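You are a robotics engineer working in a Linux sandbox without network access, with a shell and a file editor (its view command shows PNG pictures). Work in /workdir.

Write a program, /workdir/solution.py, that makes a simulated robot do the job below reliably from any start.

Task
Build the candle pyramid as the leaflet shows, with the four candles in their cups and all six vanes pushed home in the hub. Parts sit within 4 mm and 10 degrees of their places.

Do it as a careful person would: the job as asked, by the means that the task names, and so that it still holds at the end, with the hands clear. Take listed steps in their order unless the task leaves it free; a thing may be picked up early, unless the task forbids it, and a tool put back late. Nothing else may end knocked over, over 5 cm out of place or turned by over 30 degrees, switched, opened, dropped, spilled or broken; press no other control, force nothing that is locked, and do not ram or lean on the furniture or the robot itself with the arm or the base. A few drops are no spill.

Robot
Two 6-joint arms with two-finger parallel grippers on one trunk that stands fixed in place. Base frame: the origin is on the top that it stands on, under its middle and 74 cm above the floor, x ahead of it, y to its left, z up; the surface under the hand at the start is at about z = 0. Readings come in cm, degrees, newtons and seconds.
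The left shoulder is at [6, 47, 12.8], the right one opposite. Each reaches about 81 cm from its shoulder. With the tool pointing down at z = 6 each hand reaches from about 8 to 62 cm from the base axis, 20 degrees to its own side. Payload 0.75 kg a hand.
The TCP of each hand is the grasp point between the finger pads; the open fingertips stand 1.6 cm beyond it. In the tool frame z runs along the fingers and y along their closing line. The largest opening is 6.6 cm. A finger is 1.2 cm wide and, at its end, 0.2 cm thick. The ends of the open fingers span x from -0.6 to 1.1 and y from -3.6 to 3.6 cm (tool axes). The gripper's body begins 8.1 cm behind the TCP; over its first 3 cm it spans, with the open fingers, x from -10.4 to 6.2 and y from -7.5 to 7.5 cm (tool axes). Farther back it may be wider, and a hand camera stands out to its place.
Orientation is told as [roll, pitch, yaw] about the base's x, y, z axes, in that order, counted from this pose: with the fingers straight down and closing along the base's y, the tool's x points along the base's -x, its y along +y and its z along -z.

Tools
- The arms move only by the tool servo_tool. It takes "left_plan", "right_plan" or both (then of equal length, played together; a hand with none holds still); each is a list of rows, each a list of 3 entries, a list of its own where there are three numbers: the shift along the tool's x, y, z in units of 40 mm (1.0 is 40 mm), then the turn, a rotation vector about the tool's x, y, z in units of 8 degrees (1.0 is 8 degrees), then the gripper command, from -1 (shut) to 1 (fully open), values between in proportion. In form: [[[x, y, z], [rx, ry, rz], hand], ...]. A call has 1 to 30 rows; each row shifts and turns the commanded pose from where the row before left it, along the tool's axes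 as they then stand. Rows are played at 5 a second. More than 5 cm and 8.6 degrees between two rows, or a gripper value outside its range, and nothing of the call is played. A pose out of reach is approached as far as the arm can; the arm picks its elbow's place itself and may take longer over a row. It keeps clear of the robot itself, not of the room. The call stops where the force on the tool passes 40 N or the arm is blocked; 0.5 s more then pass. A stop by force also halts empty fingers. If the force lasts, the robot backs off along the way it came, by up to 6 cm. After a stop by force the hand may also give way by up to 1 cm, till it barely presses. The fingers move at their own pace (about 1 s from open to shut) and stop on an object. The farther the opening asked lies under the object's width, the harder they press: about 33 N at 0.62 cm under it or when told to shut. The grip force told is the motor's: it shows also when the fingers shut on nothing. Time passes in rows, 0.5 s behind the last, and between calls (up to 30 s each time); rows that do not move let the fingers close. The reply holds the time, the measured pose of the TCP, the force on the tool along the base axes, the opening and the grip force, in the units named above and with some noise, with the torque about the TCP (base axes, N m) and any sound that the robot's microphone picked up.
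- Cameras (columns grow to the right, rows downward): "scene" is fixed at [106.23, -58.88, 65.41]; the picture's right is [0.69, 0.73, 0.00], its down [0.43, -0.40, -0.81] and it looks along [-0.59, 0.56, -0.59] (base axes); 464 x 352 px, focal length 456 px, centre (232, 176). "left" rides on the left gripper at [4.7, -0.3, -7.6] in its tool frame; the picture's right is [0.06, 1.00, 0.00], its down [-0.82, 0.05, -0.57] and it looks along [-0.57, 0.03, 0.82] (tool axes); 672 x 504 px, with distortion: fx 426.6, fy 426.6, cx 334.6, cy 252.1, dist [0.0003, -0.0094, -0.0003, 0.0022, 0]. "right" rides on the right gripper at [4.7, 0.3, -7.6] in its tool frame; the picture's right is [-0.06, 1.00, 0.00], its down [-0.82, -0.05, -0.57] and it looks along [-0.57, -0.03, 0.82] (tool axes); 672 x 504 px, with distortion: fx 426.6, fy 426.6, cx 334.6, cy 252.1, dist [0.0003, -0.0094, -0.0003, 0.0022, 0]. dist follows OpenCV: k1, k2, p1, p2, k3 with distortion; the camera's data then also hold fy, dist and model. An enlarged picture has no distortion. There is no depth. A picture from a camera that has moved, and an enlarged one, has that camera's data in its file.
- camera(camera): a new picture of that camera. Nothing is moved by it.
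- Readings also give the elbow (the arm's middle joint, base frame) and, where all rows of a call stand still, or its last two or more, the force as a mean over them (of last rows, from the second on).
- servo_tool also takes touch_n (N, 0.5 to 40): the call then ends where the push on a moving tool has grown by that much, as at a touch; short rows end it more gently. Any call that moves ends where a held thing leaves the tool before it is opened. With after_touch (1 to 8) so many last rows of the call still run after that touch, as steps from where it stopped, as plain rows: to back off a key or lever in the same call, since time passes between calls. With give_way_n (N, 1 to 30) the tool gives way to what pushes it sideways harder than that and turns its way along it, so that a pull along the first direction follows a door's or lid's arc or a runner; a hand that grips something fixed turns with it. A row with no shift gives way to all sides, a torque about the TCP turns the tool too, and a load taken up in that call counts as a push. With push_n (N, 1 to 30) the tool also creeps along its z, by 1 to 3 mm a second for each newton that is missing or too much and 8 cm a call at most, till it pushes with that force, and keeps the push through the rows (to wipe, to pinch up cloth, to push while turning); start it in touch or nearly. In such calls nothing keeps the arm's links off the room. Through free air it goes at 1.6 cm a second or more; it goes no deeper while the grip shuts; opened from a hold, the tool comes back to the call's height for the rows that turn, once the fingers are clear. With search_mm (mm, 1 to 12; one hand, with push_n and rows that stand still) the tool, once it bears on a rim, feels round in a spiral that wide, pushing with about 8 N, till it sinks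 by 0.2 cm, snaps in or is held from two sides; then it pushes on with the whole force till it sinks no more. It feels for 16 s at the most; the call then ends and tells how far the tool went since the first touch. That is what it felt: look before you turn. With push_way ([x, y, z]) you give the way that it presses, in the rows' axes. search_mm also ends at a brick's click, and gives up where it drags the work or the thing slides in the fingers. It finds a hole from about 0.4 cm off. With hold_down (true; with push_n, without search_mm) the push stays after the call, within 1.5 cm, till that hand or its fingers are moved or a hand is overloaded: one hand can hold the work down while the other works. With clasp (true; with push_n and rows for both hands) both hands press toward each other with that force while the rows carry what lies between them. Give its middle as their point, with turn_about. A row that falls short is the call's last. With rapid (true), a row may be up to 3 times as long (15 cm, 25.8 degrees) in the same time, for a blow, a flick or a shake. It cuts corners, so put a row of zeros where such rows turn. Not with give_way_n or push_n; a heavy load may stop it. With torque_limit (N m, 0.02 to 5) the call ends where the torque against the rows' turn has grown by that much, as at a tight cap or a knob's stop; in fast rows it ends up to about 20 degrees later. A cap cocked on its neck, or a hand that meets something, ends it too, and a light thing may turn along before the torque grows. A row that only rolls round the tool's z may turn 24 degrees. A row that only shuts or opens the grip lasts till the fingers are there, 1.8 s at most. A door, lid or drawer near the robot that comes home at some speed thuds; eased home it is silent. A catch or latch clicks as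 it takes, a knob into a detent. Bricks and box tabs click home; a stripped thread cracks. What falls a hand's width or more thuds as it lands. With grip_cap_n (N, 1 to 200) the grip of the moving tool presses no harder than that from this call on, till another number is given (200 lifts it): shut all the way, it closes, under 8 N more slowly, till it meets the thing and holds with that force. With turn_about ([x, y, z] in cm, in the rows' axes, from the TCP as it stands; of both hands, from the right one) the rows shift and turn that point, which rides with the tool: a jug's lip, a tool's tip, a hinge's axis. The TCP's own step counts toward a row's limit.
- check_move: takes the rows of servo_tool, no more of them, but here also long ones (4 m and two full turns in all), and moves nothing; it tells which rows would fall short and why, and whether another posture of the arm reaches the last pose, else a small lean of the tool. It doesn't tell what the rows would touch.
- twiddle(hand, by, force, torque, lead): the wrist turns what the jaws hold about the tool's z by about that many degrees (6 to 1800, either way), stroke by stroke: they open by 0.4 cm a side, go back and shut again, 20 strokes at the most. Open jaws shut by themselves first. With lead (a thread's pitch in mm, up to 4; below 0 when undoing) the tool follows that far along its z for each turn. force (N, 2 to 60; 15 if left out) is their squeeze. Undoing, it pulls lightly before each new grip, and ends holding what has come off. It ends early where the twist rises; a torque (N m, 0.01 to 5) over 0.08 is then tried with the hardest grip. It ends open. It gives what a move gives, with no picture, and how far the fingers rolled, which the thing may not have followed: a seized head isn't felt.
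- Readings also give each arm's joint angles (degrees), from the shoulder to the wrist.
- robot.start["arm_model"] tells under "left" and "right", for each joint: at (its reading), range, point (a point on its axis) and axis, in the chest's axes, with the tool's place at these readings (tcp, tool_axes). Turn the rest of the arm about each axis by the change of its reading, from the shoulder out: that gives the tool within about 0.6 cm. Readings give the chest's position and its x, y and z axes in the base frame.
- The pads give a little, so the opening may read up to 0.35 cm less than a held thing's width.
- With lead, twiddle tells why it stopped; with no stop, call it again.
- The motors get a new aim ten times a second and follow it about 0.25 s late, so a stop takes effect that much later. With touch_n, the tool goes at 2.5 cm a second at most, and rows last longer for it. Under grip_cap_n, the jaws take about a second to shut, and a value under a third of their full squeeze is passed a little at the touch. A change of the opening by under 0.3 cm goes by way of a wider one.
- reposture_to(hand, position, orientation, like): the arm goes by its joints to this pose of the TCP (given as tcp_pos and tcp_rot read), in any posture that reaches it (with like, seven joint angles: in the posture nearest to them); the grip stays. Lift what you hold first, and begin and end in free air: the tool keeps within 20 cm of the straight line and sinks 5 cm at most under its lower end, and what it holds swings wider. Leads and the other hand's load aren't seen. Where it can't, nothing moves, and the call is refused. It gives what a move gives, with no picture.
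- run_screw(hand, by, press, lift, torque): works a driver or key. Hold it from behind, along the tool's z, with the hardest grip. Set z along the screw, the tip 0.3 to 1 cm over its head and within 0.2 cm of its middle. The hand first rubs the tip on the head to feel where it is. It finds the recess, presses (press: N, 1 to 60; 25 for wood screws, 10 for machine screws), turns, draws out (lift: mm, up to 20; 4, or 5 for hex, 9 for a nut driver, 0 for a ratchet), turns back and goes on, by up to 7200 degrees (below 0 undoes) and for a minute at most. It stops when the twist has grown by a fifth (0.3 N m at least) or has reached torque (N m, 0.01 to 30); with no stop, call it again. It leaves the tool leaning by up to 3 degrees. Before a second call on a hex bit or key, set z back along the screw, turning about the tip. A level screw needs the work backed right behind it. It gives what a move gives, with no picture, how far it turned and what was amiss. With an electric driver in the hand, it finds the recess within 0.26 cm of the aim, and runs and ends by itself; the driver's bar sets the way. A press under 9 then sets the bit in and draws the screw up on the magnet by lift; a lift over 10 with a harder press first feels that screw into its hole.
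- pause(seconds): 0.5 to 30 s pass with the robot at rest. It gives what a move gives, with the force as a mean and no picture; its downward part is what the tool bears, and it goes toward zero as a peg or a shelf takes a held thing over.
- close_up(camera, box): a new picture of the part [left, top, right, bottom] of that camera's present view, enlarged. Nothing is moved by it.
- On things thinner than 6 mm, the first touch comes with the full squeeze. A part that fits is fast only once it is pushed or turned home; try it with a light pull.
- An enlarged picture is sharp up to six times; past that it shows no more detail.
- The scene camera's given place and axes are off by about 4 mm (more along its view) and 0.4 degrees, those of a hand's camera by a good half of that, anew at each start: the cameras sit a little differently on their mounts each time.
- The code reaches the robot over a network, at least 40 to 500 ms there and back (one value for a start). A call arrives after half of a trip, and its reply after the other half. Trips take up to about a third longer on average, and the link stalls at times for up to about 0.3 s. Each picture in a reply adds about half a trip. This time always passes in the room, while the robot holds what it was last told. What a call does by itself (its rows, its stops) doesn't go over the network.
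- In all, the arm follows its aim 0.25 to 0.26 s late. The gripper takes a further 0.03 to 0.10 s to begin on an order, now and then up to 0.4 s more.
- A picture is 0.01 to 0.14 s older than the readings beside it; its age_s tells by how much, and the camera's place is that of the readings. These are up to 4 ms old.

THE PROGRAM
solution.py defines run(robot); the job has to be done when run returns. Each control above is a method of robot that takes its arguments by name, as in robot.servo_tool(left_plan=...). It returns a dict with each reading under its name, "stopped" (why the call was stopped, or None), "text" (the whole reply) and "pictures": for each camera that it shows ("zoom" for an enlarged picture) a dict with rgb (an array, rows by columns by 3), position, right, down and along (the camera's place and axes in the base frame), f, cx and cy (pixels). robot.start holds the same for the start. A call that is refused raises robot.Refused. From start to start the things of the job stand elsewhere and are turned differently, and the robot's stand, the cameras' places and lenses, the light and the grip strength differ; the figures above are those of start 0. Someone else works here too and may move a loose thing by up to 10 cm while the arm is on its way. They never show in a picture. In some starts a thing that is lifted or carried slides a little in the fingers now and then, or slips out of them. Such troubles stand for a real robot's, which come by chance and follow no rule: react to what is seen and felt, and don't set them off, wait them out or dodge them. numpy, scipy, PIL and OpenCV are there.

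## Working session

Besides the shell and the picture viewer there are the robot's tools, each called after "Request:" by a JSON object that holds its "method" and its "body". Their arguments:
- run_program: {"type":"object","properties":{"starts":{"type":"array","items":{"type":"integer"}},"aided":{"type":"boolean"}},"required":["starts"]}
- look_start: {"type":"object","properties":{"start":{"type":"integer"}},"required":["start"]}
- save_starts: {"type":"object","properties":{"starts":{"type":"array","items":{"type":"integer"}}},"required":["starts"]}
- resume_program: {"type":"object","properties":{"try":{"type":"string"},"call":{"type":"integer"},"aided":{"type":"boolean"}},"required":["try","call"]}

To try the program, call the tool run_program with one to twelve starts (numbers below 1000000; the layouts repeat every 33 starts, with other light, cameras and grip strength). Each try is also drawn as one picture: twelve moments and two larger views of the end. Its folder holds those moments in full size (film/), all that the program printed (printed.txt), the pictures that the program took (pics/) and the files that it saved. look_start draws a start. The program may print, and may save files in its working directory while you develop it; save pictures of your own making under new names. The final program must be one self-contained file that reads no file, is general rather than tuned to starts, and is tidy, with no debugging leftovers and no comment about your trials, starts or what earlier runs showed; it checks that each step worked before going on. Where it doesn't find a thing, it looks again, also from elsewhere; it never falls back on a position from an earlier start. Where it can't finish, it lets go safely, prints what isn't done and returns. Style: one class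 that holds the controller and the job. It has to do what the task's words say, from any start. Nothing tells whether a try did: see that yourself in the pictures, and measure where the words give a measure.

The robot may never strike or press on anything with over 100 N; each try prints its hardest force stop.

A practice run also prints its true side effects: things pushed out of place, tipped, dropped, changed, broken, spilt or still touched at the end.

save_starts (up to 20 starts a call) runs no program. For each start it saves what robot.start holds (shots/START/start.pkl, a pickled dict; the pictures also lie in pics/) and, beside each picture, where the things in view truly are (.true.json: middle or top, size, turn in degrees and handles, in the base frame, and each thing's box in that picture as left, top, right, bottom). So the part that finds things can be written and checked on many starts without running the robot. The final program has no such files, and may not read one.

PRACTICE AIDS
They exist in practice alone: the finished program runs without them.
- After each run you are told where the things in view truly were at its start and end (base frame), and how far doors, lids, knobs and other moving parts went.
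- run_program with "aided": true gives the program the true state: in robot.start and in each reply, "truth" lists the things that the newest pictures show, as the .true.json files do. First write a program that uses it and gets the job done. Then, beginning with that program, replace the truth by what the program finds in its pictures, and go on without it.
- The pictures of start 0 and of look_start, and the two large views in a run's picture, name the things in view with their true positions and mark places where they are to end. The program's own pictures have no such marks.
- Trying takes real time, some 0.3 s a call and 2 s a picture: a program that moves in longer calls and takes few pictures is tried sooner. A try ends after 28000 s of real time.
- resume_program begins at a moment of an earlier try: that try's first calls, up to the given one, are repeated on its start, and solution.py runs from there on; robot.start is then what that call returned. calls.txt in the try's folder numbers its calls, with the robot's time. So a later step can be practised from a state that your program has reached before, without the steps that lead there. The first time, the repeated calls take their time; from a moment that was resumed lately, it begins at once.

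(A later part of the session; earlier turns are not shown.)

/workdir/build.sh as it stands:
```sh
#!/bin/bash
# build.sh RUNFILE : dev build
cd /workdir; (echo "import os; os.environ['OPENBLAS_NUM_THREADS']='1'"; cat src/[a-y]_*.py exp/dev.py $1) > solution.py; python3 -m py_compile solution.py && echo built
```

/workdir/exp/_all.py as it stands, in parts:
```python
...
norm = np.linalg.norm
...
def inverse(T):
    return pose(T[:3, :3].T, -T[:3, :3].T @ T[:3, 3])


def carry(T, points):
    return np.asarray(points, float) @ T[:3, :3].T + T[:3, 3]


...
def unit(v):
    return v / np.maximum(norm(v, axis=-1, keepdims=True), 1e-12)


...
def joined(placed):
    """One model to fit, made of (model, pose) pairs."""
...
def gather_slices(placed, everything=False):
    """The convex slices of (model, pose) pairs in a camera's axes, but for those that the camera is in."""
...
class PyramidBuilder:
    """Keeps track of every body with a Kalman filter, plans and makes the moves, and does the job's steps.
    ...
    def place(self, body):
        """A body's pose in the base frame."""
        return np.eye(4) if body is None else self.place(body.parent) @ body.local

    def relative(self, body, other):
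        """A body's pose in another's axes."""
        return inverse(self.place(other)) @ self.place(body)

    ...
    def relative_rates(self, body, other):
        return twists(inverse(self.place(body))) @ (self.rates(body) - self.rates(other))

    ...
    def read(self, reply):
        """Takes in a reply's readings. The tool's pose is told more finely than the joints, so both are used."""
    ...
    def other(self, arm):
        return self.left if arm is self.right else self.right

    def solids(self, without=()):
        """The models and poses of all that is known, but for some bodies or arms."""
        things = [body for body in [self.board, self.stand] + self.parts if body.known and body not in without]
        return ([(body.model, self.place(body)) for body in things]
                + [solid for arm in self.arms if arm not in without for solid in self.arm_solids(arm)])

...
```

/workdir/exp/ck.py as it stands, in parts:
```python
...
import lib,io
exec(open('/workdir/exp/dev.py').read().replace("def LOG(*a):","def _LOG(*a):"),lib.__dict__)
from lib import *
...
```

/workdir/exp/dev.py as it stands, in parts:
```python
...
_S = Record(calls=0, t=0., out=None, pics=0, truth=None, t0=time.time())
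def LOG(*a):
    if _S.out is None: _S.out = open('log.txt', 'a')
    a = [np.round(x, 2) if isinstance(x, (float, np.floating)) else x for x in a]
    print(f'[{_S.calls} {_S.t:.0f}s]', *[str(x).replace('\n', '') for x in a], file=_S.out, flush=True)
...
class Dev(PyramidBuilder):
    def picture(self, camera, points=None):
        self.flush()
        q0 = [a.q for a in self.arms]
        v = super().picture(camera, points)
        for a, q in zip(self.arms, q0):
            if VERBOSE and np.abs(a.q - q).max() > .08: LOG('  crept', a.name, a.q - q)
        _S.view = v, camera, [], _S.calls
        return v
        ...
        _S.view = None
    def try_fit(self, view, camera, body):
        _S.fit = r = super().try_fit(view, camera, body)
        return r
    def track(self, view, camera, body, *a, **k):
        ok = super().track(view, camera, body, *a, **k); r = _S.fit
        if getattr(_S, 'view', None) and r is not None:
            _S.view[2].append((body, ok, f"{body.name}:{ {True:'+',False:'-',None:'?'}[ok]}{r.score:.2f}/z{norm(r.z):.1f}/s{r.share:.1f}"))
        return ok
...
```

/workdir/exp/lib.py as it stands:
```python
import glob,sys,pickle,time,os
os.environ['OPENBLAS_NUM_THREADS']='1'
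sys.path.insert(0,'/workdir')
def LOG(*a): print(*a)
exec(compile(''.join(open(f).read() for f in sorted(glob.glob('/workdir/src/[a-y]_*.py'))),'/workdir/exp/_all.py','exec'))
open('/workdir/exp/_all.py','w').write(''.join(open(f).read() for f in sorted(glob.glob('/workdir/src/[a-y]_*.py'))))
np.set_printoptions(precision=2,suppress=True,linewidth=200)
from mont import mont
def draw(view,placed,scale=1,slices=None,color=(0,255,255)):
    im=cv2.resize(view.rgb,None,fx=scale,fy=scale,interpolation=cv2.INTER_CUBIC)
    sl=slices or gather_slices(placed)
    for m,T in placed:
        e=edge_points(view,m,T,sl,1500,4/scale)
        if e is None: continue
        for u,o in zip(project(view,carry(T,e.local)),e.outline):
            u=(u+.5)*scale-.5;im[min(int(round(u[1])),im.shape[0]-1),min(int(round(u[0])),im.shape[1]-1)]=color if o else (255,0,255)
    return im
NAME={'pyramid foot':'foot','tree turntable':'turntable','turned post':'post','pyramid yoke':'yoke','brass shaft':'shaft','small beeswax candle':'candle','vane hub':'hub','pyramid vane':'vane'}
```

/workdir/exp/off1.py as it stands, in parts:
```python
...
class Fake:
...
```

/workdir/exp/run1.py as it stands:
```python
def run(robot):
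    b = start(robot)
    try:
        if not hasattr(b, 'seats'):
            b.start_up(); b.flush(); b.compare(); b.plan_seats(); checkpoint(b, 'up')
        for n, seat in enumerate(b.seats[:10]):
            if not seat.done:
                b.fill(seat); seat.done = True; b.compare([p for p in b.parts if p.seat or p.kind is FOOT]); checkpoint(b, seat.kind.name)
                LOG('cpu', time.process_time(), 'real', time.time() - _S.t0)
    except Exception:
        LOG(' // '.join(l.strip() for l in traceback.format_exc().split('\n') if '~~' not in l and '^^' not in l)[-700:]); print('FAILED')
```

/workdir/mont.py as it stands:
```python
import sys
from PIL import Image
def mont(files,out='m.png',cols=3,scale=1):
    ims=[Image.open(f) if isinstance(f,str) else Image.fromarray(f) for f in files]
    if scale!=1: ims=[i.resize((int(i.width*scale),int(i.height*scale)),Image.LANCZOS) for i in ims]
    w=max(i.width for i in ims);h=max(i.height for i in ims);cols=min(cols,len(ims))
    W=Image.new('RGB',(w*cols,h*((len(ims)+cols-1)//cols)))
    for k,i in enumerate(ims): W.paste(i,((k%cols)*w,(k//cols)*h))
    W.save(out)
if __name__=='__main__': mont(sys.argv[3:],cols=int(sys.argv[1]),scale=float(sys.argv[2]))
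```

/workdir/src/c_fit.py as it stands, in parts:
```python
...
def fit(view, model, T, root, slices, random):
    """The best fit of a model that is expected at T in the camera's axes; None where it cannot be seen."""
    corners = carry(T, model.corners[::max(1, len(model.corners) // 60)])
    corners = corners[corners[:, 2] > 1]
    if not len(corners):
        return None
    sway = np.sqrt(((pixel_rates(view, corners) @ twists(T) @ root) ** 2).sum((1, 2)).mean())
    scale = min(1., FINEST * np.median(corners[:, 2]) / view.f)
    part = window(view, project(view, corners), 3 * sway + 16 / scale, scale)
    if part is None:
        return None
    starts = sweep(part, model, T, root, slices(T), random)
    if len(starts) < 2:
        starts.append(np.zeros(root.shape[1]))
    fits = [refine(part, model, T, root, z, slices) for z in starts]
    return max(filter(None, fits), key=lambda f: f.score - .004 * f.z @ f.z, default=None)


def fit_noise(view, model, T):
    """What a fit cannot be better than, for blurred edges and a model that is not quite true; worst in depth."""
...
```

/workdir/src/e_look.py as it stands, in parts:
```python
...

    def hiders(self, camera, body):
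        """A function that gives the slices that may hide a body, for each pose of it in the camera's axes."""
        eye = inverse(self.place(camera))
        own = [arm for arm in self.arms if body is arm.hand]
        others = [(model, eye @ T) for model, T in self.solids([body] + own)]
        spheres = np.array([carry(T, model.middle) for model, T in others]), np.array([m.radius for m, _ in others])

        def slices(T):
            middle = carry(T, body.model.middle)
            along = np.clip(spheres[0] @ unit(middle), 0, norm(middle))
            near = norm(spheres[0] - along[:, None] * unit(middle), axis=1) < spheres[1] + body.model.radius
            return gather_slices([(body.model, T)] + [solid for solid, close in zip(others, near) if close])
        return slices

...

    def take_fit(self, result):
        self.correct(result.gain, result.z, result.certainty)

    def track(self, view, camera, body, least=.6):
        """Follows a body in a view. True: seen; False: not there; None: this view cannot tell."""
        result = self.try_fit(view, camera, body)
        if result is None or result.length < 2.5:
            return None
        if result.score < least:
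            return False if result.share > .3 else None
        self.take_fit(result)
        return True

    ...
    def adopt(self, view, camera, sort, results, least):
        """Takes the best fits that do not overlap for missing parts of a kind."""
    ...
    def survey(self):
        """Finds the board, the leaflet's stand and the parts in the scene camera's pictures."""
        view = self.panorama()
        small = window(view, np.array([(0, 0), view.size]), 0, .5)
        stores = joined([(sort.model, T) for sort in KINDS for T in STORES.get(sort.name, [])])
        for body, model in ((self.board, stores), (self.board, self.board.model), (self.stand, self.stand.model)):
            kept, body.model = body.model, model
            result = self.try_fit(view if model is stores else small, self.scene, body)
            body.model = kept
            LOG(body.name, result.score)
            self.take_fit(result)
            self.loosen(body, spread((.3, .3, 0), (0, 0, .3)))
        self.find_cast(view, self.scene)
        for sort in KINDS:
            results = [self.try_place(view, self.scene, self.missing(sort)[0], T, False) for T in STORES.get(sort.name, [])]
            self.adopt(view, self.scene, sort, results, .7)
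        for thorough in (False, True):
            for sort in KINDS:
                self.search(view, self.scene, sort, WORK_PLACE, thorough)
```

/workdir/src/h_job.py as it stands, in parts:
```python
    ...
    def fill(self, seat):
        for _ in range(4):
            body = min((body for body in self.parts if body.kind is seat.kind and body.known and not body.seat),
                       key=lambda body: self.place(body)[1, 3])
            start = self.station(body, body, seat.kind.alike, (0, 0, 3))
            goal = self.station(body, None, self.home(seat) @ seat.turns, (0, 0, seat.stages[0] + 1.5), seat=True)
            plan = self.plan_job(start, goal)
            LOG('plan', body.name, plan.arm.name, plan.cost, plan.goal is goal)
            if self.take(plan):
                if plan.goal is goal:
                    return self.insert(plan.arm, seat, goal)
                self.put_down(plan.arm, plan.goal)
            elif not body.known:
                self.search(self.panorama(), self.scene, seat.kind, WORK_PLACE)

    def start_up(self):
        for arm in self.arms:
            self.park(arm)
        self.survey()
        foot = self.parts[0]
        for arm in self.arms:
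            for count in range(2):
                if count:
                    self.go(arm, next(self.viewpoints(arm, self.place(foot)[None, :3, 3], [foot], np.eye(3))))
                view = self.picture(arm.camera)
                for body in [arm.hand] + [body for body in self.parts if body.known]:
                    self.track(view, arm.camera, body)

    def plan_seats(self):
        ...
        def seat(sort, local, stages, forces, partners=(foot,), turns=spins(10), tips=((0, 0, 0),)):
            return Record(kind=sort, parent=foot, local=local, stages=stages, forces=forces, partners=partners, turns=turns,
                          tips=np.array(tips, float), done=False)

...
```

Request:
{"method": "run_program", "body": {"starts": [0,3], "aided": true}}

```text
start 0: the program ran to its end; ended at 370 s after 215 calls; force stops 0; side effects: none; picture: runs/019_start0/film.png
truly, at the start (base frame, cm): pyramid foot middle [48.0, -2.0, 2.9], turned 90.0 degrees; tree turntable middle [62.0, -19.8, 3.8], turned 80.0 degrees; turned post middle [53.2, -33.5, 2.2], turned 29.0 degrees; turned post middle [58.2, -33.4, 2.2], turned 29.0 degrees; pyramid yoke middle [64.5, 5.7, 2.0], turned 121.0 degrees; brass shaft middle [47.2, -29.0, 2.6], turned -180.0 degrees; small beeswax candle middle [40.3, -38.1, 4.3], turned 90.0 degrees; small beeswax candle middle [40.2, -33.3, 4.3], turned 90.0 degrees; small beeswax candle middle [40.2, -28.5, 4.3], turned 90.0 degrees; small beeswax candle middle [40.2, -23.7, 4.3], turned 90.0 degrees; vane hub middle [40.6, -16.6, 4.4], turned 90.0 degrees; pyramid vane middle [44.1, 11.5, 2.1], turned 90.0 degrees; pyramid vane middle [44.1, 17.7, 2.1], turned 90.0 degrees; pyramid vane middle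 [44.0, 23.9, 2.1], turned 90.0 degrees; pyramid vane middle [44.0, 30.1, 2.1], turned 90.0 degrees; pyramid vane middle [58.1, 17.8, 2.1], turned 90.0 degrees
truly, at the end (base frame, cm): pyramid foot middle [48.0, -2.0, 2.9], turned 90.0 degrees; tree turntable middle [48.0, -2.0, 5.4], turned 71.0 degrees; turned post middle [47.9, 4.2, 10.0], turned 21.0 degrees; turned post middle [48.0, -8.2, 10.0], turned 121.0 degrees; pyramid yoke middle [48.0, -2.0, 16.1], turned 90.0 degrees; brass shaft middle [48.0, -2.0, 11.5], turned 73.0 degrees; small beeswax candle middle [38.2, 5.9, 4.3], turned -153.0 degrees; small beeswax candle middle [38.4, -9.9, 4.3], turned 126.0 degrees; small beeswax candle middle [62.2, -2.0, 4.3], turned 25.0 degrees; small beeswax candle middle [40.2, -23.7, 4.3], turned 90.0 degrees; vane hub middle [40.6, -16.6, 4.4], turned 90.0 degrees; pyramid vane middle [44.1, 11.5, 2.1], turned 90.0 degrees; pyramid vane middle [44.1, 17.7, 2.1], turned 90.0 degrees; pyramid vane middle [44.0, 23.9, 2.1], turned 90.0 degrees; pyramid vane middle [44.0, 30.1, 2.1], turned 90.0 degrees; pyramid vane middle [58.1, 17.8, 2.1], turned 90.0 degrees
FAILED

start 3: the program ran to its end; ended at 278 s after 193 calls; force stops 0; side effects: none; picture: runs/019_start3/film.png
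truly, at the start (base frame, cm): pyramid foot middle [48.1, -6.3, 2.9], turned 10.0 degrees; tree turntable middle [64.9, -29.3, 3.8], turned -116.0 degrees; turned post middle [52.5, -36.8, 2.2], turned 75.0 degrees; turned post middle [57.5, -36.9, 2.2], turned 75.0 degrees; pyramid yoke middle [66.1, 0.4, 2.0], turned -118.0 degrees; brass shaft middle [46.6, -32.2, 2.6], turned 179.0 degrees; small beeswax candle middle [39.4, -41.2, 4.3], turned 89.0 degrees; small beeswax candle middle [39.5, -36.4, 4.3], turned 89.0 degrees; small beeswax candle middle [39.6, -31.6, 4.3], turned 89.0 degrees; small beeswax candle middle [39.6, -26.8, 4.3], turned 89.0 degrees; vane hub middle [33.0, -31.6, 3.0], turned 94.0 degrees; pyramid vane middle [44.3, 8.3, 2.1], turned 89.0 degrees; pyramid vane middle [44.4, 14.5, 2.1], turned 89.0 degrees; pyramid vane middle [44.4, 20.7, 2.1], turned 89.0 degrees; pyramid vane middle [44.5, 26.9, 2.1], turned 89.0 degrees; pyramid vane middle [58.4, 14.3, 2.1], turned 89.0 degrees
truly, at the end (base frame, cm): pyramid foot middle [48.1, -6.2, 2.9], turned 10.0 degrees; tree turntable middle [48.1, -6.2, 5.4], turned -130.0 degrees; turned post middle [52.5, -36.6, 2.2], turned 19.0 degrees; turned post middle [57.4, -36.9, 2.2], turned 19.0 degrees; pyramid yoke middle [66.2, 1.4, 2.0], turned -133.0 degrees; brass shaft middle [46.6, -32.2, 2.6], turned 179.0 degrees; small beeswax candle middle [39.5, -41.1, 4.3], turned 89.0 degrees; small beeswax candle middle [39.5, -36.3, 4.3], turned 89.0 degrees; small beeswax candle middle [39.6, -31.5, 4.3], turned 89.0 degrees; vane hub middle [33.0, -31.6, 3.0], turned 94.0 degrees; pyramid vane middle [44.3, 8.3, 2.1], turned 89.0 degrees; pyramid vane middle [44.4, 14.5, 2.1], turned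 89.0 degrees; pyramid vane middle [44.4, 20.7, 2.1], turned 89.0 degrees; pyramid vane middle [44.5, 26.9, 2.1], turned 89.0 degrees; pyramid vane middle [58.4, 14.3, 2.1], turned 89.0 degrees; pyramid vane middle [58.4, 20.5, 2.1], turned 89.0 degrees
FAILED
```

```bash
cd /workdir; sed -n '/plan yoke/,$p' runs/019_start0/log.txt | grep -v "  look" | cut -c1-250 | head -48; tail -1 runs/019_start0/log.txt | cut -c300-; echo; grep -v "  look" runs/019_start3/log.txt | sed -n '/plan post/,$p' | cut -c1-150 | head -20;  tail -1 runs/019_start3/log.txt | cut -c300-
```

```text
[93 147s] plan yoke left 0.71 True
[98 158s] gripped yoke 2.32 2.4 32.8
[108 174s] TRUTH post [47.9, 4.2, 10.0] t0 d[ 0.03 -0.17  0.08] | post [48.0, -8.2, 10.0] t180 d[ 0.03 -0.2   0.13] | yoke [48.2, -2.2, 18.8] t1 d[-0.15 -0.17  0.12] | 
[110 178s] peck 1.3 [[-0.11  0.03  0.46] [-0.02  0.03  0.52]] [10.0, -7.9, 1.3]
[111 180s] down [[-0.04  0.06  0.02] [-0.03  0.06 -0.  ]] [11.3, -8.4, 2.6]
[117 183s] TRUTH post [47.9, 4.2, 10.0] t0 d[ 0.02 -0.16  0.08] | post [48.0, -8.2, 10.0] t180 d[ 0.02 -0.2   0.13] | yoke [48.0, -1.9, 16.2] t1 d[-0.1  -0.16  0.09] | 
[117 183s] in [[-0.06  0.1   0.06] [-0.02  0.1   0.02]]
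[121 187s] left [ 0.07  0.04 -0.05  0.01 -0.01 -0.  ]
[121 187s] TRUTH foot [48.0, -2.0, 2.9] t0 d[ 0.04 -0.19  0.14] | turntable [48.0, -1.9, 5.4] t0 d[ 0.07 -0.22  0.16] | post [47.9, 4.2, 10.0] t0 d[ 0.02 -0.16  0.08] | post [48.0, -8.2, 10.0] t180 d[ 0.02 -0.2   0.13] | yoke [48.0, -2.0, 16.1] t0 d[
[121 187s] cpu 28.63 real 349.77
[121 187s] plan shaft right 1.8 True
[130 206s] gripped shaft 0.66 0.8 32.9
[142 229s] TRUTH yoke [48.0, -2.0, 16.1] t0 d[-0.08 -0.09  0.09] | turntable [48.0, -1.9, 5.4] t0 d[ 0.08 -0.23  0.15] | foot [48.0, -2.0, 2.9] t0 d[ 0.06 -0.2   0.13] | shaft [47.2, -4.2, 27.3] t15 d[-0.22 -0.32 -0.65] | 
[144 234s] peck 13.6 [[ 0.    0.19 12.69]] [9.0, 7.3, 2.2]
[151 241s] TRUTH yoke [48.0, -2.1, 16.1] t0 d[-0.02 -0.09  0.15] | turntable [48.0, -1.9, 5.4] t0 d[ 0.08 -0.21  0.14] | foot [48.0, -2.0, 2.9] t0 d[ 0.07 -0.18  0.13] | shaft [47.9, -2.1, 16.8] t1 d[-0.01 -0.12 -0.02] | 
[153 245s] peck 4.3 [[0.11 0.14 3.78]] [1.5, 0.6, 3.8]
[154 249s] down [[ 0.18  0.17 -0.04]] [0.8, 0.1, 2.5]
[160 253s] TRUTH yoke [48.0, -2.0, 16.1] t0 d[-0.01 -0.19  0.15] | turntable [48.0, -2.0, 5.4] t0 d[ 0.09 -0.13  0.14] | foot [48.0, -2.0, 2.9] t0 d[ 0.07 -0.18  0.12] | shaft [48.0, -2.1, 11.5] t0 d[ 0.06 -0.14  0.1 ] | 
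[160 253s] in [[ 0.06 -0.05 -0.13]]
[164 257s] left [ 0.05  0.06 -0.15  0.   -0.   -0.02]
[164 257s] TRUTH foot [48.0, -2.0, 2.9] t0 d[ 0.08 -0.19  0.12] | turntable [48.0, -2.0, 5.4] t0 d[ 0.1  -0.14  0.14] | post [47.9, 4.2, 10.0] t0 d[ 0.07 -0.16  0.08] | post [48.0, -8.2, 10.0] t180 d[ 0.06 -0.2   0.12] | yoke [48.0, -2.0, 16.1] t0 d[
[164 257s] cpu 35.31 real 541.55
[164 257s] plan candle right 0.27 False
[171 276s] gripped candle 1.23 1.38 11.6
[181 296s] plan candle right 0.0 False
[187 313s] gripped candle 1.23 1.38 11.4
[197 331s] plan candle right 0.97 False
[205 352s] gripped candle 1.12 1.38 12.9
[215 370s] Traceback (most recent call last): // File "solution.py", line 2003, in run // b.fill(seat); seat.done = True; b.compare([p for p in b.parts if p.seat or p.kind is FOOT]); checkpoint(b, seat.kind.name) // File "solution.py", line 1852, in 
n.cost, plan.goal is goal) // AttributeError: 'NoneType' object has no attribute 'arm' // 

[51 96s] plan post right 1.72 True
[60 111s] gripped post 0.0 1.58 25.6
[70 126s] TRUTH foot [48.1, -6.3, 2.9] t0 d[ 0.   -0.1   0.21] | post [52.5, -36.8, 2.2] t90 d[ 1.68 31.31  9.59] | 
[72 129s] peck 1.3 [[-0.19 -0.14 -0.12]] [-8.5, -3.4, 2.0]
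[73 130s] down [[-0.11 -0.09 -0.75]] [-0.6, 0.4, 2.6]
[79 132s] TRUTH foot [48.1, -6.3, 2.9] t0 d[-0.   -0.1   0.21] | post [52.5, -36.8, 2.2] t90 d[ 1.67 31.39  7.1 ] | 
[79 132s] in [[-0.12 -0.1  -0.86]]
[83 137s] left [-0.08  0.13 -0.86  0.01  0.01  0.  ]
[83 137s] TRUTH foot [48.1, -6.3, 2.9] t0 d[ 0.   -0.1   0.21] | turntable [48.1, -6.2, 5.4] t0 d[ 0.03 -0.13  0.22] | post [52.5, -36.8, 2.2] t90 d[ 
[83 137s] cpu 51.43 real 271.31
[83 137s] plan post right 1.44 True
[95 157s] gripped post 0.0 1.58 25.8
[105 172s] TRUTH foot [48.1, -6.3, 2.9] t0 d[ 0.03 -0.09  0.21] | post [52.5, -36.6, 2.2] t90 d[-10.7   29.51   9.84] | 
[107 176s] peck 1.3 [[-0.35 -0.02 -0.17]] [0.3, 0.3, 2.8]
[108 177s] down [[-0.21  0.12 -0.52]] [3.5, 1.7, 1.3]
[114 180s] TRUTH foot [48.1, -6.3, 2.9] t0 d[ 0.02 -0.09  0.21] | post [52.5, -36.6, 2.2] t90 d[-10.67  29.38   7.4 ] | 
[114 180s] in [[-0.23  0.1  -0.57]]
[118 184s] left [-0.22 -0.11 -0.57 -0.01 -0.   -0.01]
[118 184s] TRUTH foot [48.1, -6.3, 2.9] t0 d[ 0.01 -0.11  0.21] | turntable [48.1, -6.2, 5.4] t0 d[ 0.04 -0.13  0.22] | post [52.5, -36.6, 2.2] t90 d[
[118 184s] cpu 55.95 real 344.8
n.cost, plan.goal is goal) // AttributeError: 'NoneType' object has no attribute 'arm' // 
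```

```bash
cd /workdir; sed -n '1,/gripped post/p' runs/019_start3/log.txt | cut -c1-330 | grep -v "look.*foot" ; ls runs/019_start3/ov | tr '\n' ' '
```

```text
[0 0s] start
[17 13s] board 0.83
[17 13s] board 0.78
[17 13s] stand 0.94
[17 13s] shaft adopt False 0.75
[17 13s] hub adopt False 0.75
[18 13s]   look left f427 hand:+0.91/z0.6/s1.0 yoke:+0.92/z0.8/s0.7 vane:+0.93/z0.8/s0.8 vane:+0.92/z3.0/s0.9 vane:+0.90/z1.7/s0.9 vane:+0.90/z1.8/s0.3 vane:+0.95/z1.7/s0.9 vane:+0.83/z0.9/s0.1
[23 57s] TRUTH foot d[ 0.02 -0.02  0.22] | turntable d[ 0.02 -0.12  0.3 ] | post d[-0.2  -0.02 -0.02] | post d[-0.16 -0.06  0.03] | yoke d[ 0.04 -0.1   0.13] | shaft d[20.64 18.32 -2.21] | candle d[-0.29  0.14 -0.02] | candle d[-0.32  0.06 -0.02] | candle d[-0.36  0.12 -0.02] | candle d[-0.38  0.1  -0.02] | hub d[-0.15  0.05  0.
[23 57s] plan turntable right 0.04 True
[25 65s]   look right f427 turntable:-0.50/z4.7/s0.5
[26 65s]   look scene f2167 turntable:+0.87/z0.3/s0.6
[28 68s] gripped turntable 1.45 1.78 32.5
[30 70s]   look right f427 turntable:-0.21/z2.1/s0.4
[38 83s] TRUTH foot [48.1, -6.3, 2.9] t0 d[-0.03 -0.09  0.22] | turntable [49.8, -6.1, 7.6] t6 d[-0.12  0.03  0.39] | 
[40 87s] peck 1 [[-0.19  0.09  0.36]] [1.2, 1.6, 6.4]
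[41 88s] down [[-0.07  0.16  0.33]] [-0.2, 0.8, 12.2]
[47 92s] TRUTH foot [48.1, -6.3, 2.9] t0 d[-0.02 -0.09  0.22] | turntable [48.2, -6.3, 5.4] t1 d[-0.14  0.01  0.39] | 
[47 92s] in [[0.01 0.1  0.18]]
[51 96s] left [ 0.07  0.    0.01  0.   -0.   -0.16]
[51 96s] TRUTH foot [48.1, -6.3, 2.9] t0 d[ 0.   -0.09  0.21] | turntable [48.1, -6.2, 5.4] t0 d[ 0.04 -0.12  0.22] | 
[51 96s] cpu 47.37 real 191.76
[51 96s] plan post right 1.72 True
[53 103s]   look right f427 post:-0.38/z6.1/s0.7
[54 103s]   look scene f2236 post:+0.86/z0.4/s0.7
[60 111s] gripped post 0.0 1.58 25.6
0018_left.jpg 0020_left.jpg 0021_right.jpg 0023_right.jpg 0025_right.jpg 0026_scene.jpg 0030_right.jpg 0032_right.jpg 0033_scene.jpg 0035_left.jpg 0037_left.jpg 0038_left.jpg 0042_right.jpg 0043_scene.jpg 0044_left.jpg 0046_left.jpg 0047_left.jpg 0050_scene.jpg 0051_left.jpg 0053_right.jpg 0054_scene.jpg 0062_right.jpg 0065_right.jpg 0066_scene.jpg 0068_left.jpg 0069_left.jpg 0070_left.jpg 0074_right.jpg 0075_scene.jpg 0076_left.jpg 0078_left.jpg 0079_left.jpg 0082_scene.jpg 0083_left.jpg 0086_right.jpg 0087_scene.jpg 0097_right.jpg 0100_right.jpg 0101_scene.jpg 0103_left.jpg 0104_left.jpg 0105_left.jpg 0109_right.jpg 0110_scene.jpg 0111_left.jpg 0113_left.jpg 0114_left.jpg 0117_scene.jpg 0118_left.jpg 0121_right.jpg 0122_scene.jpg 0134_right.jpg 0136_right.jpg 0137_scene.jpg 0143_right.jpg 0144_scene.jpg 0158_right.jpg 0159_scene.jpg 0171_right.jpg 0173_right.jpg 0174_scene.jpg 0180_right.jpg 0181_scene.jpg 
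```

```bash
cd /workdir; grep "look right" runs/019_start3/log.txt | head -2 | cut -c1-400; python3 mont.py 2 .8 runs/019_start3/ov/002{1,3,5}_right.jpg runs/019_start3/ov/0053_right.jpg
```

```text
[21 52s]   look right f427 hand:+0.93/z0.2/s1.0 foot:+0.66/z2.6/s0.1 turntable:-0.30/z3.9/s0.5 post:-0.32/z3.1/s0.7 post:-0.48/z1.5/s0.9 yoke:+0.65/z3.7/s0.8 shaft:-0.27/z0.9/s1.0 candle:-0.18/z1.5/s0.8 candle:-0.09/z1.1/s0.7 candle:-0.20/z0.4/s0.8 candle:-0.08/z1.0/s0.6 hub:-0.25/z0.8/s0.6
[23 57s]   look right f427 hand:+0.97/z0.6/s1.0 foot:-0.49/z4.0/s0.7 turntable:-0.15/z2.5/s0.5 post:-0.42/z4.5/s0.9 yoke:-0.44/z3.0/s0.9 shaft:-0.25/z1.2/s0.8 vane:+0.72/z2.8/s0.9 vane:?0.38/z0.8/s0.2 vane:+0.63/z1.2/s0.9 vane:-0.37/z0.7/s0.3 vane:-0.19/z0.4/s0.8
```

View /workdir/m.png

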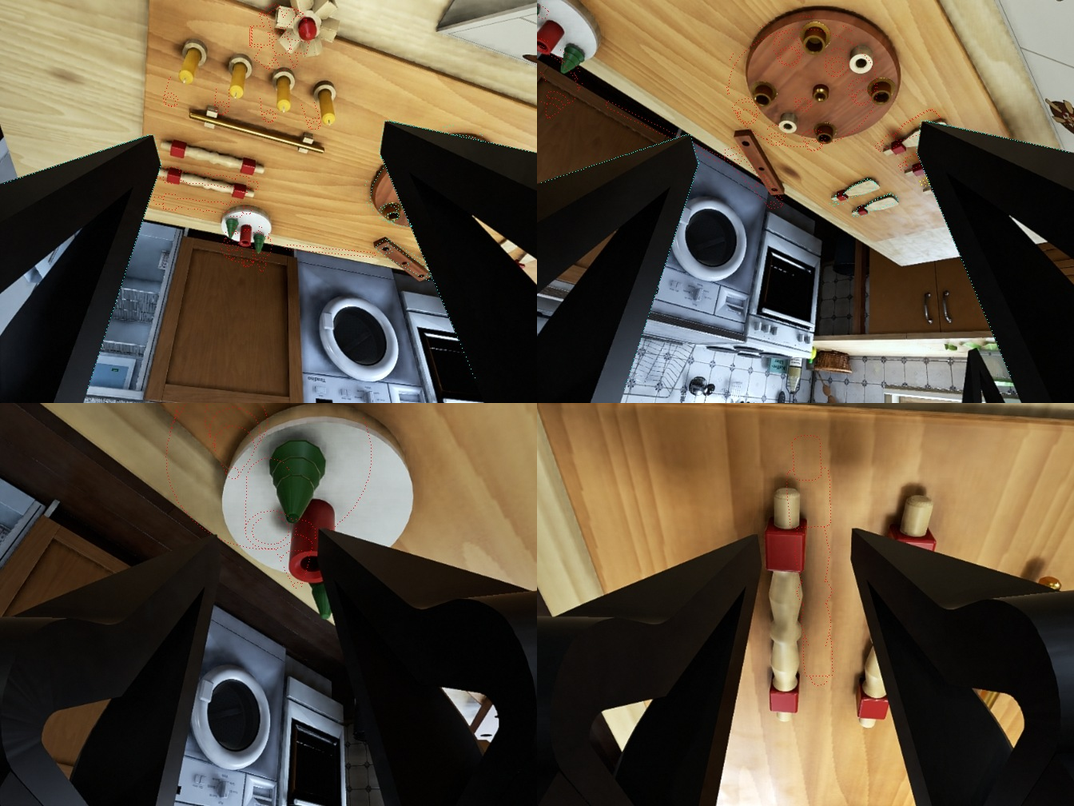

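```bash
cd /workdir; python3 - <<'E'
p='src/e_look.py';s=open(p).read()
a=s.index("    def hiders(");b=s.index("    def take_fit(")
s=s[:a]+'''    def hiders(self, camera, model, without):
        """A function that gives the slices that may hide a model, for each pose of it in the camera's axes."""
        eye = inverse(self.place(camera))
        others = [(other, eye @ T) for other, T in self.solids(without)]
        spheres = np.array([carry(T, other.middle) for other, T in others]), np.array([m.radius for m, _ in others])

        def slices(T):
            middle = carry(T, model.middle)
            along = np.clip(spheres[0] @ unit(middle), 0, norm(middle))
            near = norm(spheres[0] - along[:, None] * unit(middle), axis=1) < spheres[1] + model.radius
            return gather_slices([(model, T)] + [solid for solid, close in zip(others, near) if close])
        return slices

    def try_fit(self, view, camera, body, group=None):
        """Fits a body to a view, within what the filter leaves open; the result can be given to take_fit.

        With a group of bodies, these are fitted in its stead, as one thing that goes with it."""
        model = joined([(member.model, self.relative(member, body)) for member in group]) if group else body.model
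        rates, T = self.relative_rates(body, camera), self.relative(body, camera)
        noise = fit_noise(view, model, T) * (100 if group else 1)
        root = np.linalg.cholesky(rates @ self.doubt @ rates.T + noise)
        without = (group or [body]) + [arm for arm in self.arms if body is arm.hand]
        result = fit(view, model, T, root, self.hiders(camera, model, without), self.random)
        if result:
            result.gain = np.linalg.solve(root, rates @ self.doubt).T
        return result

'''+s[b:]
s=s.replace('''        if result is None or result.length < 2.5:
            return None
''','''        if result is None or result.length < 2.5 or (result.share < .3 and result.sway > 8):
            return None
''')
s=s.replace('''self.adopt(view, self.scene, sort, results, .7)''','''self.adopt(view, self.scene, sort, results, .58)''')
open(p,'w').write(s)
p='src/c_fit.py';s=open(p).read()
s=s.replace('''    return max(filter(None, fits), key=lambda f: f.score - .004 * f.z @ f.z, default=None)
''','''    best = max(filter(None, fits), key=lambda f: f.score - .004 * f.z @ f.z, default=None)
    if best:
        best.sway = sway * scale
    return best
''')
open(p,'w').write(s)
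p='src/h_job.py';s=open(p).read()
s=s.replace('''                for body in [arm.hand] + [body for body in self.parts if body.known]:
                    self.track(view, arm.camera, body)
''','''                self.track(view, arm.camera, arm.hand)
                known = [body for body in self.parts if body.known]
                result = self.try_fit(view, arm.camera, self.board, known)
                LOG('group', result.score, result.parts, norm(result.z), result.sway)
                if result.score > .45:
                    self.take_fit(result)
                    for body in known:
                        self.track(view, arm.camera, body)
''')
s=s.replace('''        for _ in range(4):
            body = min((body for body in self.parts if body.kind is seat.kind and body.known and not body.seat),
                       key=lambda body: self.place(body)[1, 3])
''','''        body = max((body for body in self.parts if body.kind is seat.kind and body.known and not body.seat),
                   key=lambda body: self.place(body)[1, 3])
        for _ in range(4):
''')
open(p,'w').write(s)
p='exp/dev.py';s=open(p).read()
s=s.replace('''    def try_fit(self, view, camera, body):
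        _S.fit = r = super().try_fit(view, camera, body)''','''    def try_fit(self, *a):
        _S.fit = r = super().try_fit(*a)''')
open(p,'w').write(s)
E
cat > exp/t1.py <<'E'
from off1 import *
import lib
lib.LOG=lambda *a:None
for r in sys.argv[1:]:
    f=Fake(r);b=PyramidBuilder(f);b.survey()
    for arm in b.arms:
        view=b.picture(arm.camera);b.track(view,arm.camera,arm.hand);known=[p for p in b.parts if p.known];t=time.time()
        res=b.try_fit(view,arm.camera,b.board,known);t=time.time()-t
        b.take_fit(res)
        print(r,arm.name,round(res.score,2),np.array(res.parts),round(norm(res.z),1),round(res.sway),round(t,2),''.join({True:'+',False:'-',None:'?'}[b.track(view,arm.camera,p)] for p in known))
E
cd exp;(python3 t1.py 100 101 104 107 & python3 t1.py 113 123 125 129; wait)
```

```text
113 left 0.79 [0.88 0.69 0.74] 1.2 62 0.21 +???+??????++++++
113 right 0.66 [0.77 0.41 0.74] 0.8 51 0.18 ?++++++++++??????
123 left 0.67 [0.68 0.61 0.72] 2.2 57 0.2 +???+??????++++--
123 right 0.8 [0.88 0.75 0.71] 0.5 50 0.18 +++++-+?+++??????
125 left 0.77 [0.9  0.56 0.8 ] 1.5 66 0.19 +???+??????++++++
125 right 0.75 [0.82 0.64 0.74] 1.1 55 0.18 +++++++?-+-??????
129 left 0.79 [0.85 0.67 0.82] 1.4 62 0.19 +???+??????++++++
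129 right 0.77 [0.88 0.69 0.66] 1.2 53 0.17 ?++++++++++??????
100 left 0.82 [0.91 0.72 0.76] 1.0 63 0.19 +??????????++++++
100 right 0.72 [0.82 0.59 0.71] 1.1 51 0.18 ?++++++++?+??????
101 left 0.86 [0.92 0.81 0.78] 1.5 59 0.18 +???+??????++++++
101 right 0.79 [0.88 0.74 0.71] 1.8 52 0.18 ?++++++++++??????
104 left 0.62 [0.68 0.49 0.67] 1.5 58 0.16 ++??+??????++++++
104 right 0.72 [0.83 0.59 0.67] 1.3 52 0.17 ?+++?-?++++??????
107 left 0.67 [0.77 0.52 0.68] 2.6 63 0.15 ????+??????++--++
107 right 0.73 [0.82 0.66 0.64] 1.6 49 0.2 +++++++++++??????
```

```bash
cd /workdir; ./build.sh exp/run1.py
```

```text
built
```

Request:
{"method": "run_program", "body": {"starts": [0,3], "aided": true}}

```text
start 0: the program ran to its end; ended at 616 s after 378 calls; force stops 0; side effects: none; picture: runs/020_start0/film.png
truly, at the start (base frame, cm): pyramid foot middle [48.0, -2.0, 2.9], turned 90.0 degrees; tree turntable middle [62.0, -19.8, 3.8], turned 80.0 degrees; turned post middle [53.2, -33.5, 2.2], turned 29.0 degrees; turned post middle [58.2, -33.4, 2.2], turned 29.0 degrees; pyramid yoke middle [64.5, 5.7, 2.0], turned 121.0 degrees; brass shaft middle [47.2, -29.0, 2.6], turned -180.0 degrees; small beeswax candle middle [40.3, -38.1, 4.3], turned 90.0 degrees; small beeswax candle middle [40.2, -33.3, 4.3], turned 90.0 degrees; small beeswax candle middle [40.2, -28.5, 4.3], turned 90.0 degrees; small beeswax candle middle [40.2, -23.7, 4.3], turned 90.0 degrees; vane hub middle [40.6, -16.6, 4.4], turned 90.0 degrees; pyramid vane middle [44.1, 11.5, 2.1], turned 90.0 degrees; pyramid vane middle [44.1, 17.7, 2.1], turned 90.0 degrees; pyramid vane middle [44.0, 23.9, 2.1], turned 90.0 degrees; pyramid vane middle [44.0, 30.1, 2.1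], turned 90.0 degrees; pyramid vane middle [58.1, 17.8, 2.1], turned 90.0 degrees
truly, at the end (base frame, cm): pyramid foot middle [48.0, -2.0, 2.9], turned 90.0 degrees; tree turntable middle [47.9, -1.9, 5.4], turned 70.0 degrees; turned post middle [53.1, -15.6, 2.8], turned -61.0 degrees; turned post middle [48.0, 4.2, 10.0], turned 101.0 degrees; pyramid yoke middle [51.4, 0.6, 5.0], turned 83.0 degrees; brass shaft middle [49.1, -14.6, 3.9], turned 154.0 degrees; small beeswax candle middle [43.5, -15.5, 2.1], turned -109.0 degrees; small beeswax candle middle [52.9, -6.6, 5.9], turned -100.0 degrees; small beeswax candle middle [43.3, 2.6, 5.9], turned -48.0 degrees; small beeswax candle middle [66.8, 2.7, 2.1], turned -167.0 degrees; vane hub middle [48.0, -6.1, 7.1], turned 165.0 degrees; pyramid vane middle [44.1, 11.5, 2.1], turned 90.0 degrees; pyramid vane middle [44.1, 17.7, 2.1], turned 90.0 degrees; pyramid vane middle [44.0, 23.9, 2.1], turned 90.0 degrees; pyramid vane middle [44.0, 30.1, 2.1], turned 90.0 degrees; pyramid vane middle [58.1, 17.8, 2.1], turned 90.0 degrees

start 3: the program ran to its end; ended at 429 s after 274 calls; force stops 0; side effects: pyr candle1 is still touched; picture: runs/020_start3/film.png
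truly, at the start (base frame, cm): pyramid foot middle [48.1, -6.3, 2.9], turned 10.0 degrees; tree turntable middle [64.9, -29.3, 3.8], turned -116.0 degrees; turned post middle [52.5, -36.8, 2.2], turned 75.0 degrees; turned post middle [57.5, -36.9, 2.2], turned 75.0 degrees; pyramid yoke middle [66.1, 0.4, 2.0], turned -118.0 degrees; brass shaft middle [46.6, -32.2, 2.6], turned 179.0 degrees; small beeswax candle middle [39.4, -41.2, 4.3], turned 89.0 degrees; small beeswax candle middle [39.5, -36.4, 4.3], turned 89.0 degrees; small beeswax candle middle [39.6, -31.6, 4.3], turned 89.0 degrees; small beeswax candle middle [39.6, -26.8, 4.3], turned 89.0 degrees; vane hub middle [33.0, -31.6, 3.0], turned 94.0 degrees; pyramid vane middle [44.3, 8.3, 2.1], turned 89.0 degrees; pyramid vane middle [44.4, 14.5, 2.1], turned 89.0 degrees; pyramid vane middle [44.4, 20.7, 2.1], turned 89.0 degrees; pyramid vane middle [44.5, 26.9, 2.1], turned 89.0 degrees; pyramid vane middle [58.4, 14.3, 2.1], turned 89.0 degrees
truly, at the end (base frame, cm): pyramid foot middle [48.1, -6.3, 2.9], turned 10.0 degrees; tree turntable middle [48.0, -6.3, 5.4], turned -120.0 degrees; turned post middle [54.2, -5.2, 10.0], turned 20.0 degrees; turned post middle [42.0, -7.3, 10.0], turned 20.0 degrees; pyramid yoke middle [48.0, -6.2, 16.1], turned -170.0 degrees; brass shaft middle [48.1, -6.3, 11.5], turned 105.0 degrees; small beeswax candle middle [39.4, -41.2, 4.3], turned 89.0 degrees; small beeswax candle middle [39.7, -36.2, 7.7], turned 88.0 degrees; small beeswax candle middle [53.5, -10.1, 5.9], turned -57.0 degrees; small beeswax candle middle [51.9, -0.9, 5.9], turned 170.0 degrees; vane hub middle [33.0, -31.6, 3.0], turned 94.0 degrees; pyramid vane middle [44.3,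 8.3, 2.1], turned 89.0 degrees; pyramid vane middle [44.4, 14.5, 2.1], turned 89.0 degrees; pyramid vane middle [44.4, 20.7, 2.1], turned 89.0 degrees; pyramid vane middle [44.5, 26.9, 2.1], turned 89.0 degrees; pyramid vane middle [58.4, 14.3, 2.1], turned 89.0 degrees
FAILED
```

```bash
cd /workdir; f(){ grep -v "  look" $1 | sed -n '/plan post/,$p' | grep -v "TRUTH\|cpu" | cut -c1-130; }; f runs/020_start0/log.txt | head -60; echo; f runs/020_start3/log.txt; tail -1 runs/020_start3/log.txt | cut -c300-
```

```text
[44 74s] plan post right 1.81 True
[50 85s] gripped post 1.47 1.58 33.3
[58 100s] doubt [0.03 0.03 0.02]
[60 104s] peck 1.3 [[ 0.04 -0.02  0.59]] [0.8, 0.8, 2.1]
[61 105s] down [[ 0.04 -0.02  0.02]] [-2.3, -2.5, 4.4]
[64 105s] doubt [0.03 0.03 0.02]
[64 105s] in [[ 0.04 -0.07 -0.02]]
[68 110s] left [ 0.09 -0.01  0.    0.   -0.   -0.  ]
[68 110s] plan post right 1.5 True
[73 122s] gripped post 1.5 1.58 32.3
[85 140s] peck 1.3 [[ 0.09 -0.07  0.56]] [0.9, -0.1, 1.6]
[86 141s] down [[ 0.12 -0.01 -0.  ]] [2.3, -1.1, 3.6]
[92 145s] in [[ 0.15 -0.01  0.03]]
[96 149s] left [-0.08 -0.12  0.03 -0.    0.02 -0.  ]
[96 149s] plan yoke left 0.76 True
[101 162s] gripped yoke 2.33 2.4 32.6
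[112 177s] peck 1.3 [[0.04 0.02 0.28] [0.01 0.02 0.35]] [11.9, -9.9, 1.2]
[113 178s] down [[ 0.02  0.02 -0.02] [ 0.02  0.02 -0.03]] [12.3, -8.3, 3.4]
[119 182s] in [[-0.04  0.01 -0.02] [-0.02  0.01 -0.  ]]
[123 186s] left [ 0.01  0.03 -0.01  0.   -0.   -0.  ]
[123 186s] plan shaft right 2.46 True
[131 206s] gripped shaft 0.66 0.8 32.9
[144 232s] peck 13.6 [[-0.05 -0.05 12.61]] [12.5, 6.6, 1.8]
[153 244s] peck 4.3 [[ 0.11 -0.07  3.46]] [0.9, 0.3, 1.8]
[154 247s] down [[ 0.08 -0.01 -0.28]] [-1.8, -1.2, 0.8]
[160 251s] in [[ 0.05 -0.08 -0.54]]
[164 256s] left [-0.08 -0.04 -0.54  0.    0.01 -0.  ]
[164 256s] plan candle right 0.11 False
[170 274s] gripped candle 1.26 1.38 10.9
[181 297s] plan candle left 1.88 True
[189 320s] gripped candle 1.2 1.38 12.3
[197 336s] doubt [0.03 0.03 0.02]
[199 341s] peck 1.3 [[ 0.05 -0.41  1.87]] [-8.8, 3.6, 11.1]
[201 343s] peck 1.3 [[ 0.02 -0.34  1.87]] [-3.1, 1.9, 11.8]
[203 347s] peck 1.3 [[ 0.07 -0.19  1.85]] [-4.5, 4.0, 11.2]
[212 356s] peck 1.3 [[ 0.07 -0.13  1.87]] [1.4, 0.2, 10.6]
[214 358s] peck 1.3 [[ 0.1  -0.13  1.84]] [5.0, -2.1, 11.5]
[216 361s] peck 1.3 [[ 0.06 -0.1   1.84]] [3.0, -0.3, 13.7]
[225 372s] peck 1.3 [[ 0.41 -0.01  2.47]] [4.8, 0.6, 16.9]
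[227 375s] peck 1.3 [[ 0.4  -0.14  2.48]] [7.0, -0.7, 18.2]
[229 378s] peck 1.3 [[ 0.36 -0.16  2.44]] [0.2, 1.1, 16.7]
[230 381s] down [[ 0.39 -0.27  2.42]] [-1.1, 1.8, 19.5]
[237 392s] in [[0.34 0.07 1.2 ]]
[241 396s] left [ 0.17 -0.31  1.2  -0.03 -0.06  0.01]
[241 396s] plan candle right 0.44 True
[246 407s] gripped candle 1.2 1.38 11.7
[254 428s] doubt [0.03 0.03 0.03]
[256 432s] peck 1.3 [[-0.07 -0.03  0.66]] [1.0, 1.9, 2.3]
[257 433s] down [[-0.04 -0.01 -0.02]] [0.0, 2.1, 3.4]
[260 433s] doubt [0.03 0.03 0.03]
[260 433s] in [[-0.07 -0.07 -0.07]]
[264 438s] left [ 0.03  0.07 -0.02  0.   -0.   -0.  ]
[264 438s] plan candle right 1.02 True
[270 451s] gripped candle 1.27 1.38 11.2
[279 472s] doubt [0.02 0.03 0.03]
[281 475s] peck 1.3 [[-0.02 -0.06  0.38]] [3.3, 2.3, 2.4]
[282 476s] down [[-0.04 -0.04 -0.05]] [2.6, 0.7, 4.4]
[288 482s] in [[-0.   -0.   -0.03]]
[292 486s] left [ 0.02  0.04 -0.08  0.    0.    0.01]
[292 486s] plan candle right 0.3 True

[48 79s] plan post right 1.22 True
[55 91s] gripped post 1.48 1.58 33.1
[63 103s] doubt [0.03 0.03 0.02]
[65 106s] peck 1.3 [[0.1  0.   1.19]] [1.7, 1.4, 4.8]
[67 108s] peck 1.3 [[ 0.11 -0.05  0.56]] [0.6, 0.7, 2.9]
[68 110s] down [[ 0.12 -0.05 -0.02]] [1.2, 1.0, 5.9]
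[71 110s] doubt [0.02 0.03 0.02]
[71 110s] in [[-0.02 -0.01  0.01]]
[75 114s] left [ 0.02 -0.03  0.02 -0.   -0.    0.03]
[75 114s] plan post right 1.43 True
[83 131s] gripped post 1.49 1.58 32.9
[91 148s] doubt [0.03 0.03 0.02]
[93 151s] peck 1.3 [[-0.03 -0.04  0.55]] [0.8, 0.4, 3.0]
[94 152s] down [[-0.01 -0.02  0.04]] [-1.3, -0.5, 6.3]
[97 152s] doubt [0.02 0.02 0.02]
[97 152s] in [[ 0.04 -0.01 -0.  ]]
[101 156s] left [ 0.04 -0.05  0.01 -0.   -0.   -0.02]
[101 156s] plan yoke right 6.34 False
[108 177s] gripped yoke 2.3 2.4 33.4
[117 191s] plan yoke right 0.49 True
[122 200s] gripped yoke 2.35 2.4 32.9
[134 217s] peck 1.3 [[-0.11 -0.    0.57] [-0.12  0.04  0.49]] [0.9, 0.7, 2.8]
[135 219s] down [[-0.01  0.07 -0.01] [-0.03  0.2   0.02]] [2.6, 2.0, 7.1]
[138 219s] doubt [0.02 0.04 0.02]
[138 219s] in [[-0.01  0.04  0.01] [-0.03  0.13  0.01]]
[142 223s] left [ 0.07 -0.06 -0.01  0.    0.    0.01]
[142 223s] plan shaft right 2.6 True
[149 240s] gripped shaft 0.66 0.8 32.9
[159 252s] peck 13.6 [[-0.15  0.33 13.55]] [6.1, 1.6, 10.2]
[161 255s] peck 13.6 [[ 0.02 -0.01 13.53]] [9.9, 4.5, 6.6]
[163 257s] peck 13.6 [[-0.11  0.5  13.43]] [7.6, 3.4, 10.3]
[171 262s] peck 13.6 [[ 0.03 -0.06 12.73]] [11.2, 4.4, 0.6]
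[176 269s] doubt [0.03 0.03 0.02]
[178 272s] peck 4.3 [[-0.05 -0.04  3.41]] [1.6, -0.6, 2.1]
[179 275s] down [[-0.02 -0.06 -0.13]] [0.1, 0.0, 3.5]
[185 278s] in [[-0.18  0.7  -0.14]]
[189 282s] left [-0.34 -0.33 -0.15 -0.02  0.02  0.  ]
[189 282s] plan candle right 0.11 False
[196 298s] gripped candle 1.27 1.38 10.7
[207 322s] plan candle left 0.19 True
[217 343s] gripped candle 1.27 1.38 12.1
[224 354s] doubt [0.02 0.03 0.02]
[226 358s] peck 1.3 [[-0.02  0.    0.56]] [-0.1, -1.3, 2.3]
[227 359s] down [[ 0.04 -0.11 -0.04]] [-2.5, 2.2, 5.3]
[230 359s] doubt [0.03 0.04 0.02]
[230 359s] in [[-0.01 -0.   -0.06]]
[234 364s] left [-0.02  0.   -0.02  0.   -0.    0.04]
[234 364s] plan candle right 0.34 True
[240 374s] gripped candle 1.28 1.38 12.4
[252 391s] peck 1.3 [[-0.09 -0.06  0.43]] [1.4, 0.9, 2.9]
[253 392s] down [[-0.07 -0.   -0.03]] [2.6, 0.8, 7.4]
[259 397s] in [[-0.09  0.15 -0.07]]
[263 400s] left [-0.15 -0.04 -0.09 -0.01  0.03 -0.02]
[263 400s] plan candle right 2.87 True
[270 419s] gripped candle 1.24 1.38 11.1
[274 429s] recent call last): // File "solution.py", line 2016, in run // b.fill(seat); seat.done = True; b.compare([p for p in b.
n.py", line 1822, in insert // self.reach(arm, [hand(norm(station.way)), hand(0)]) // File "solution.py", line 1688, in reach // self.go(arm, postures[0]) // File "solution.py", line 1639, in go // path, postures = [arm.q] + self.route(arm, goal), [] // File "solution.py", line 1462, in route // raise Trouble(f'the {arm.name} arm finds no clear way') // <run_path>.Trouble: the right arm finds no clear way // 
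```

```bash
cd /workdir; ls runs/020_start0/ov | awk -F_ '$1>188 && $1<225' | tr '\n' ' '; sed -n '/^\[189/,/^\[212/p' runs/020_start0/log.txt | cut -c1-200;  python3 mont.py 3 .8 runs/020_start0/ov/020[5-9]_*.jpg runs/020_start0/ov/0210_*.jpg
```

```text
0191_left.jpg 0194_left.jpg 0195_scene.jpg 0197_right.jpg 0205_left.jpg 0206_scene.jpg 0208_right.jpg 0209_right.jpg 0210_right.jpg 0218_left.jpg 0219_scene.jpg 0220_right.jpg 0221_right.jpg 0223_right.jpg [189 320s] gripped candle 1.2 1.38 12.3
[191 321s]   look left f427 candle:+0.85/z2.2/s0.6
[194 331s]   look left f427 foot:+0.75/z1.5/s0.3 candle:+0.76/z0.6/s0.6
[195 331s]   look scene f2600 foot:+0.74/z0.4/s0.4 candle:+0.82/z2.2/s0.6
[197 336s]   look right f1013 foot:+0.73/z1.5/s0.4 candle:+0.87/z1.6/s0.6
[197 336s] doubt [0.03 0.03 0.02]
[197 336s] TRUTH foot [48.0, -2.0, 2.9] t0 d[ 0.18 -0.09  0.14] | candle [52.7, 2.5, 8.8] t3 d[ 0.12 -0.02  0.27] | 
[199 341s] peck 1.3 [[ 0.05 -0.41  1.87]] [-8.8, 3.6, 11.1]
[201 343s] peck 1.3 [[ 0.02 -0.34  1.87]] [-3.1, 1.9, 11.8]
[203 347s] peck 1.3 [[ 0.07 -0.19  1.85]] [-4.5, 4.0, 11.2]
[205 348s]   look left f427 foot:+0.81/z0.5/s0.3 candle:-0.48/z2.6/s0.6
[206 348s]   look scene f2611 foot:+0.80/z0.6/s0.4 candle:-0.55/z4.4/s0.5
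[208 351s]   look right f1017 foot:+0.73/z1.2/s0.4 candle:-0.52/z4.0/s0.7
[209 351s]   look right f1017 foot:+0.74/z0.9/s0.4 candle:-0.52/z4.4/s0.7
[210 351s]   look right f1017 foot:+0.75/z0.9/s0.4 candle:-0.54/z4.4/s0.7
[210 351s] TRUTH foot [48.0, -2.0, 2.9] t0 d[ 0.18 -0.08  0.14] | candle [52.9, 3.1, 8.5] t2 d[-0.03 -0.52 -0.42] | 
[212 356s] peck 1.3 [[ 0.07 -0.13  1.87]] [1.4, 0.2, 10.6]
```

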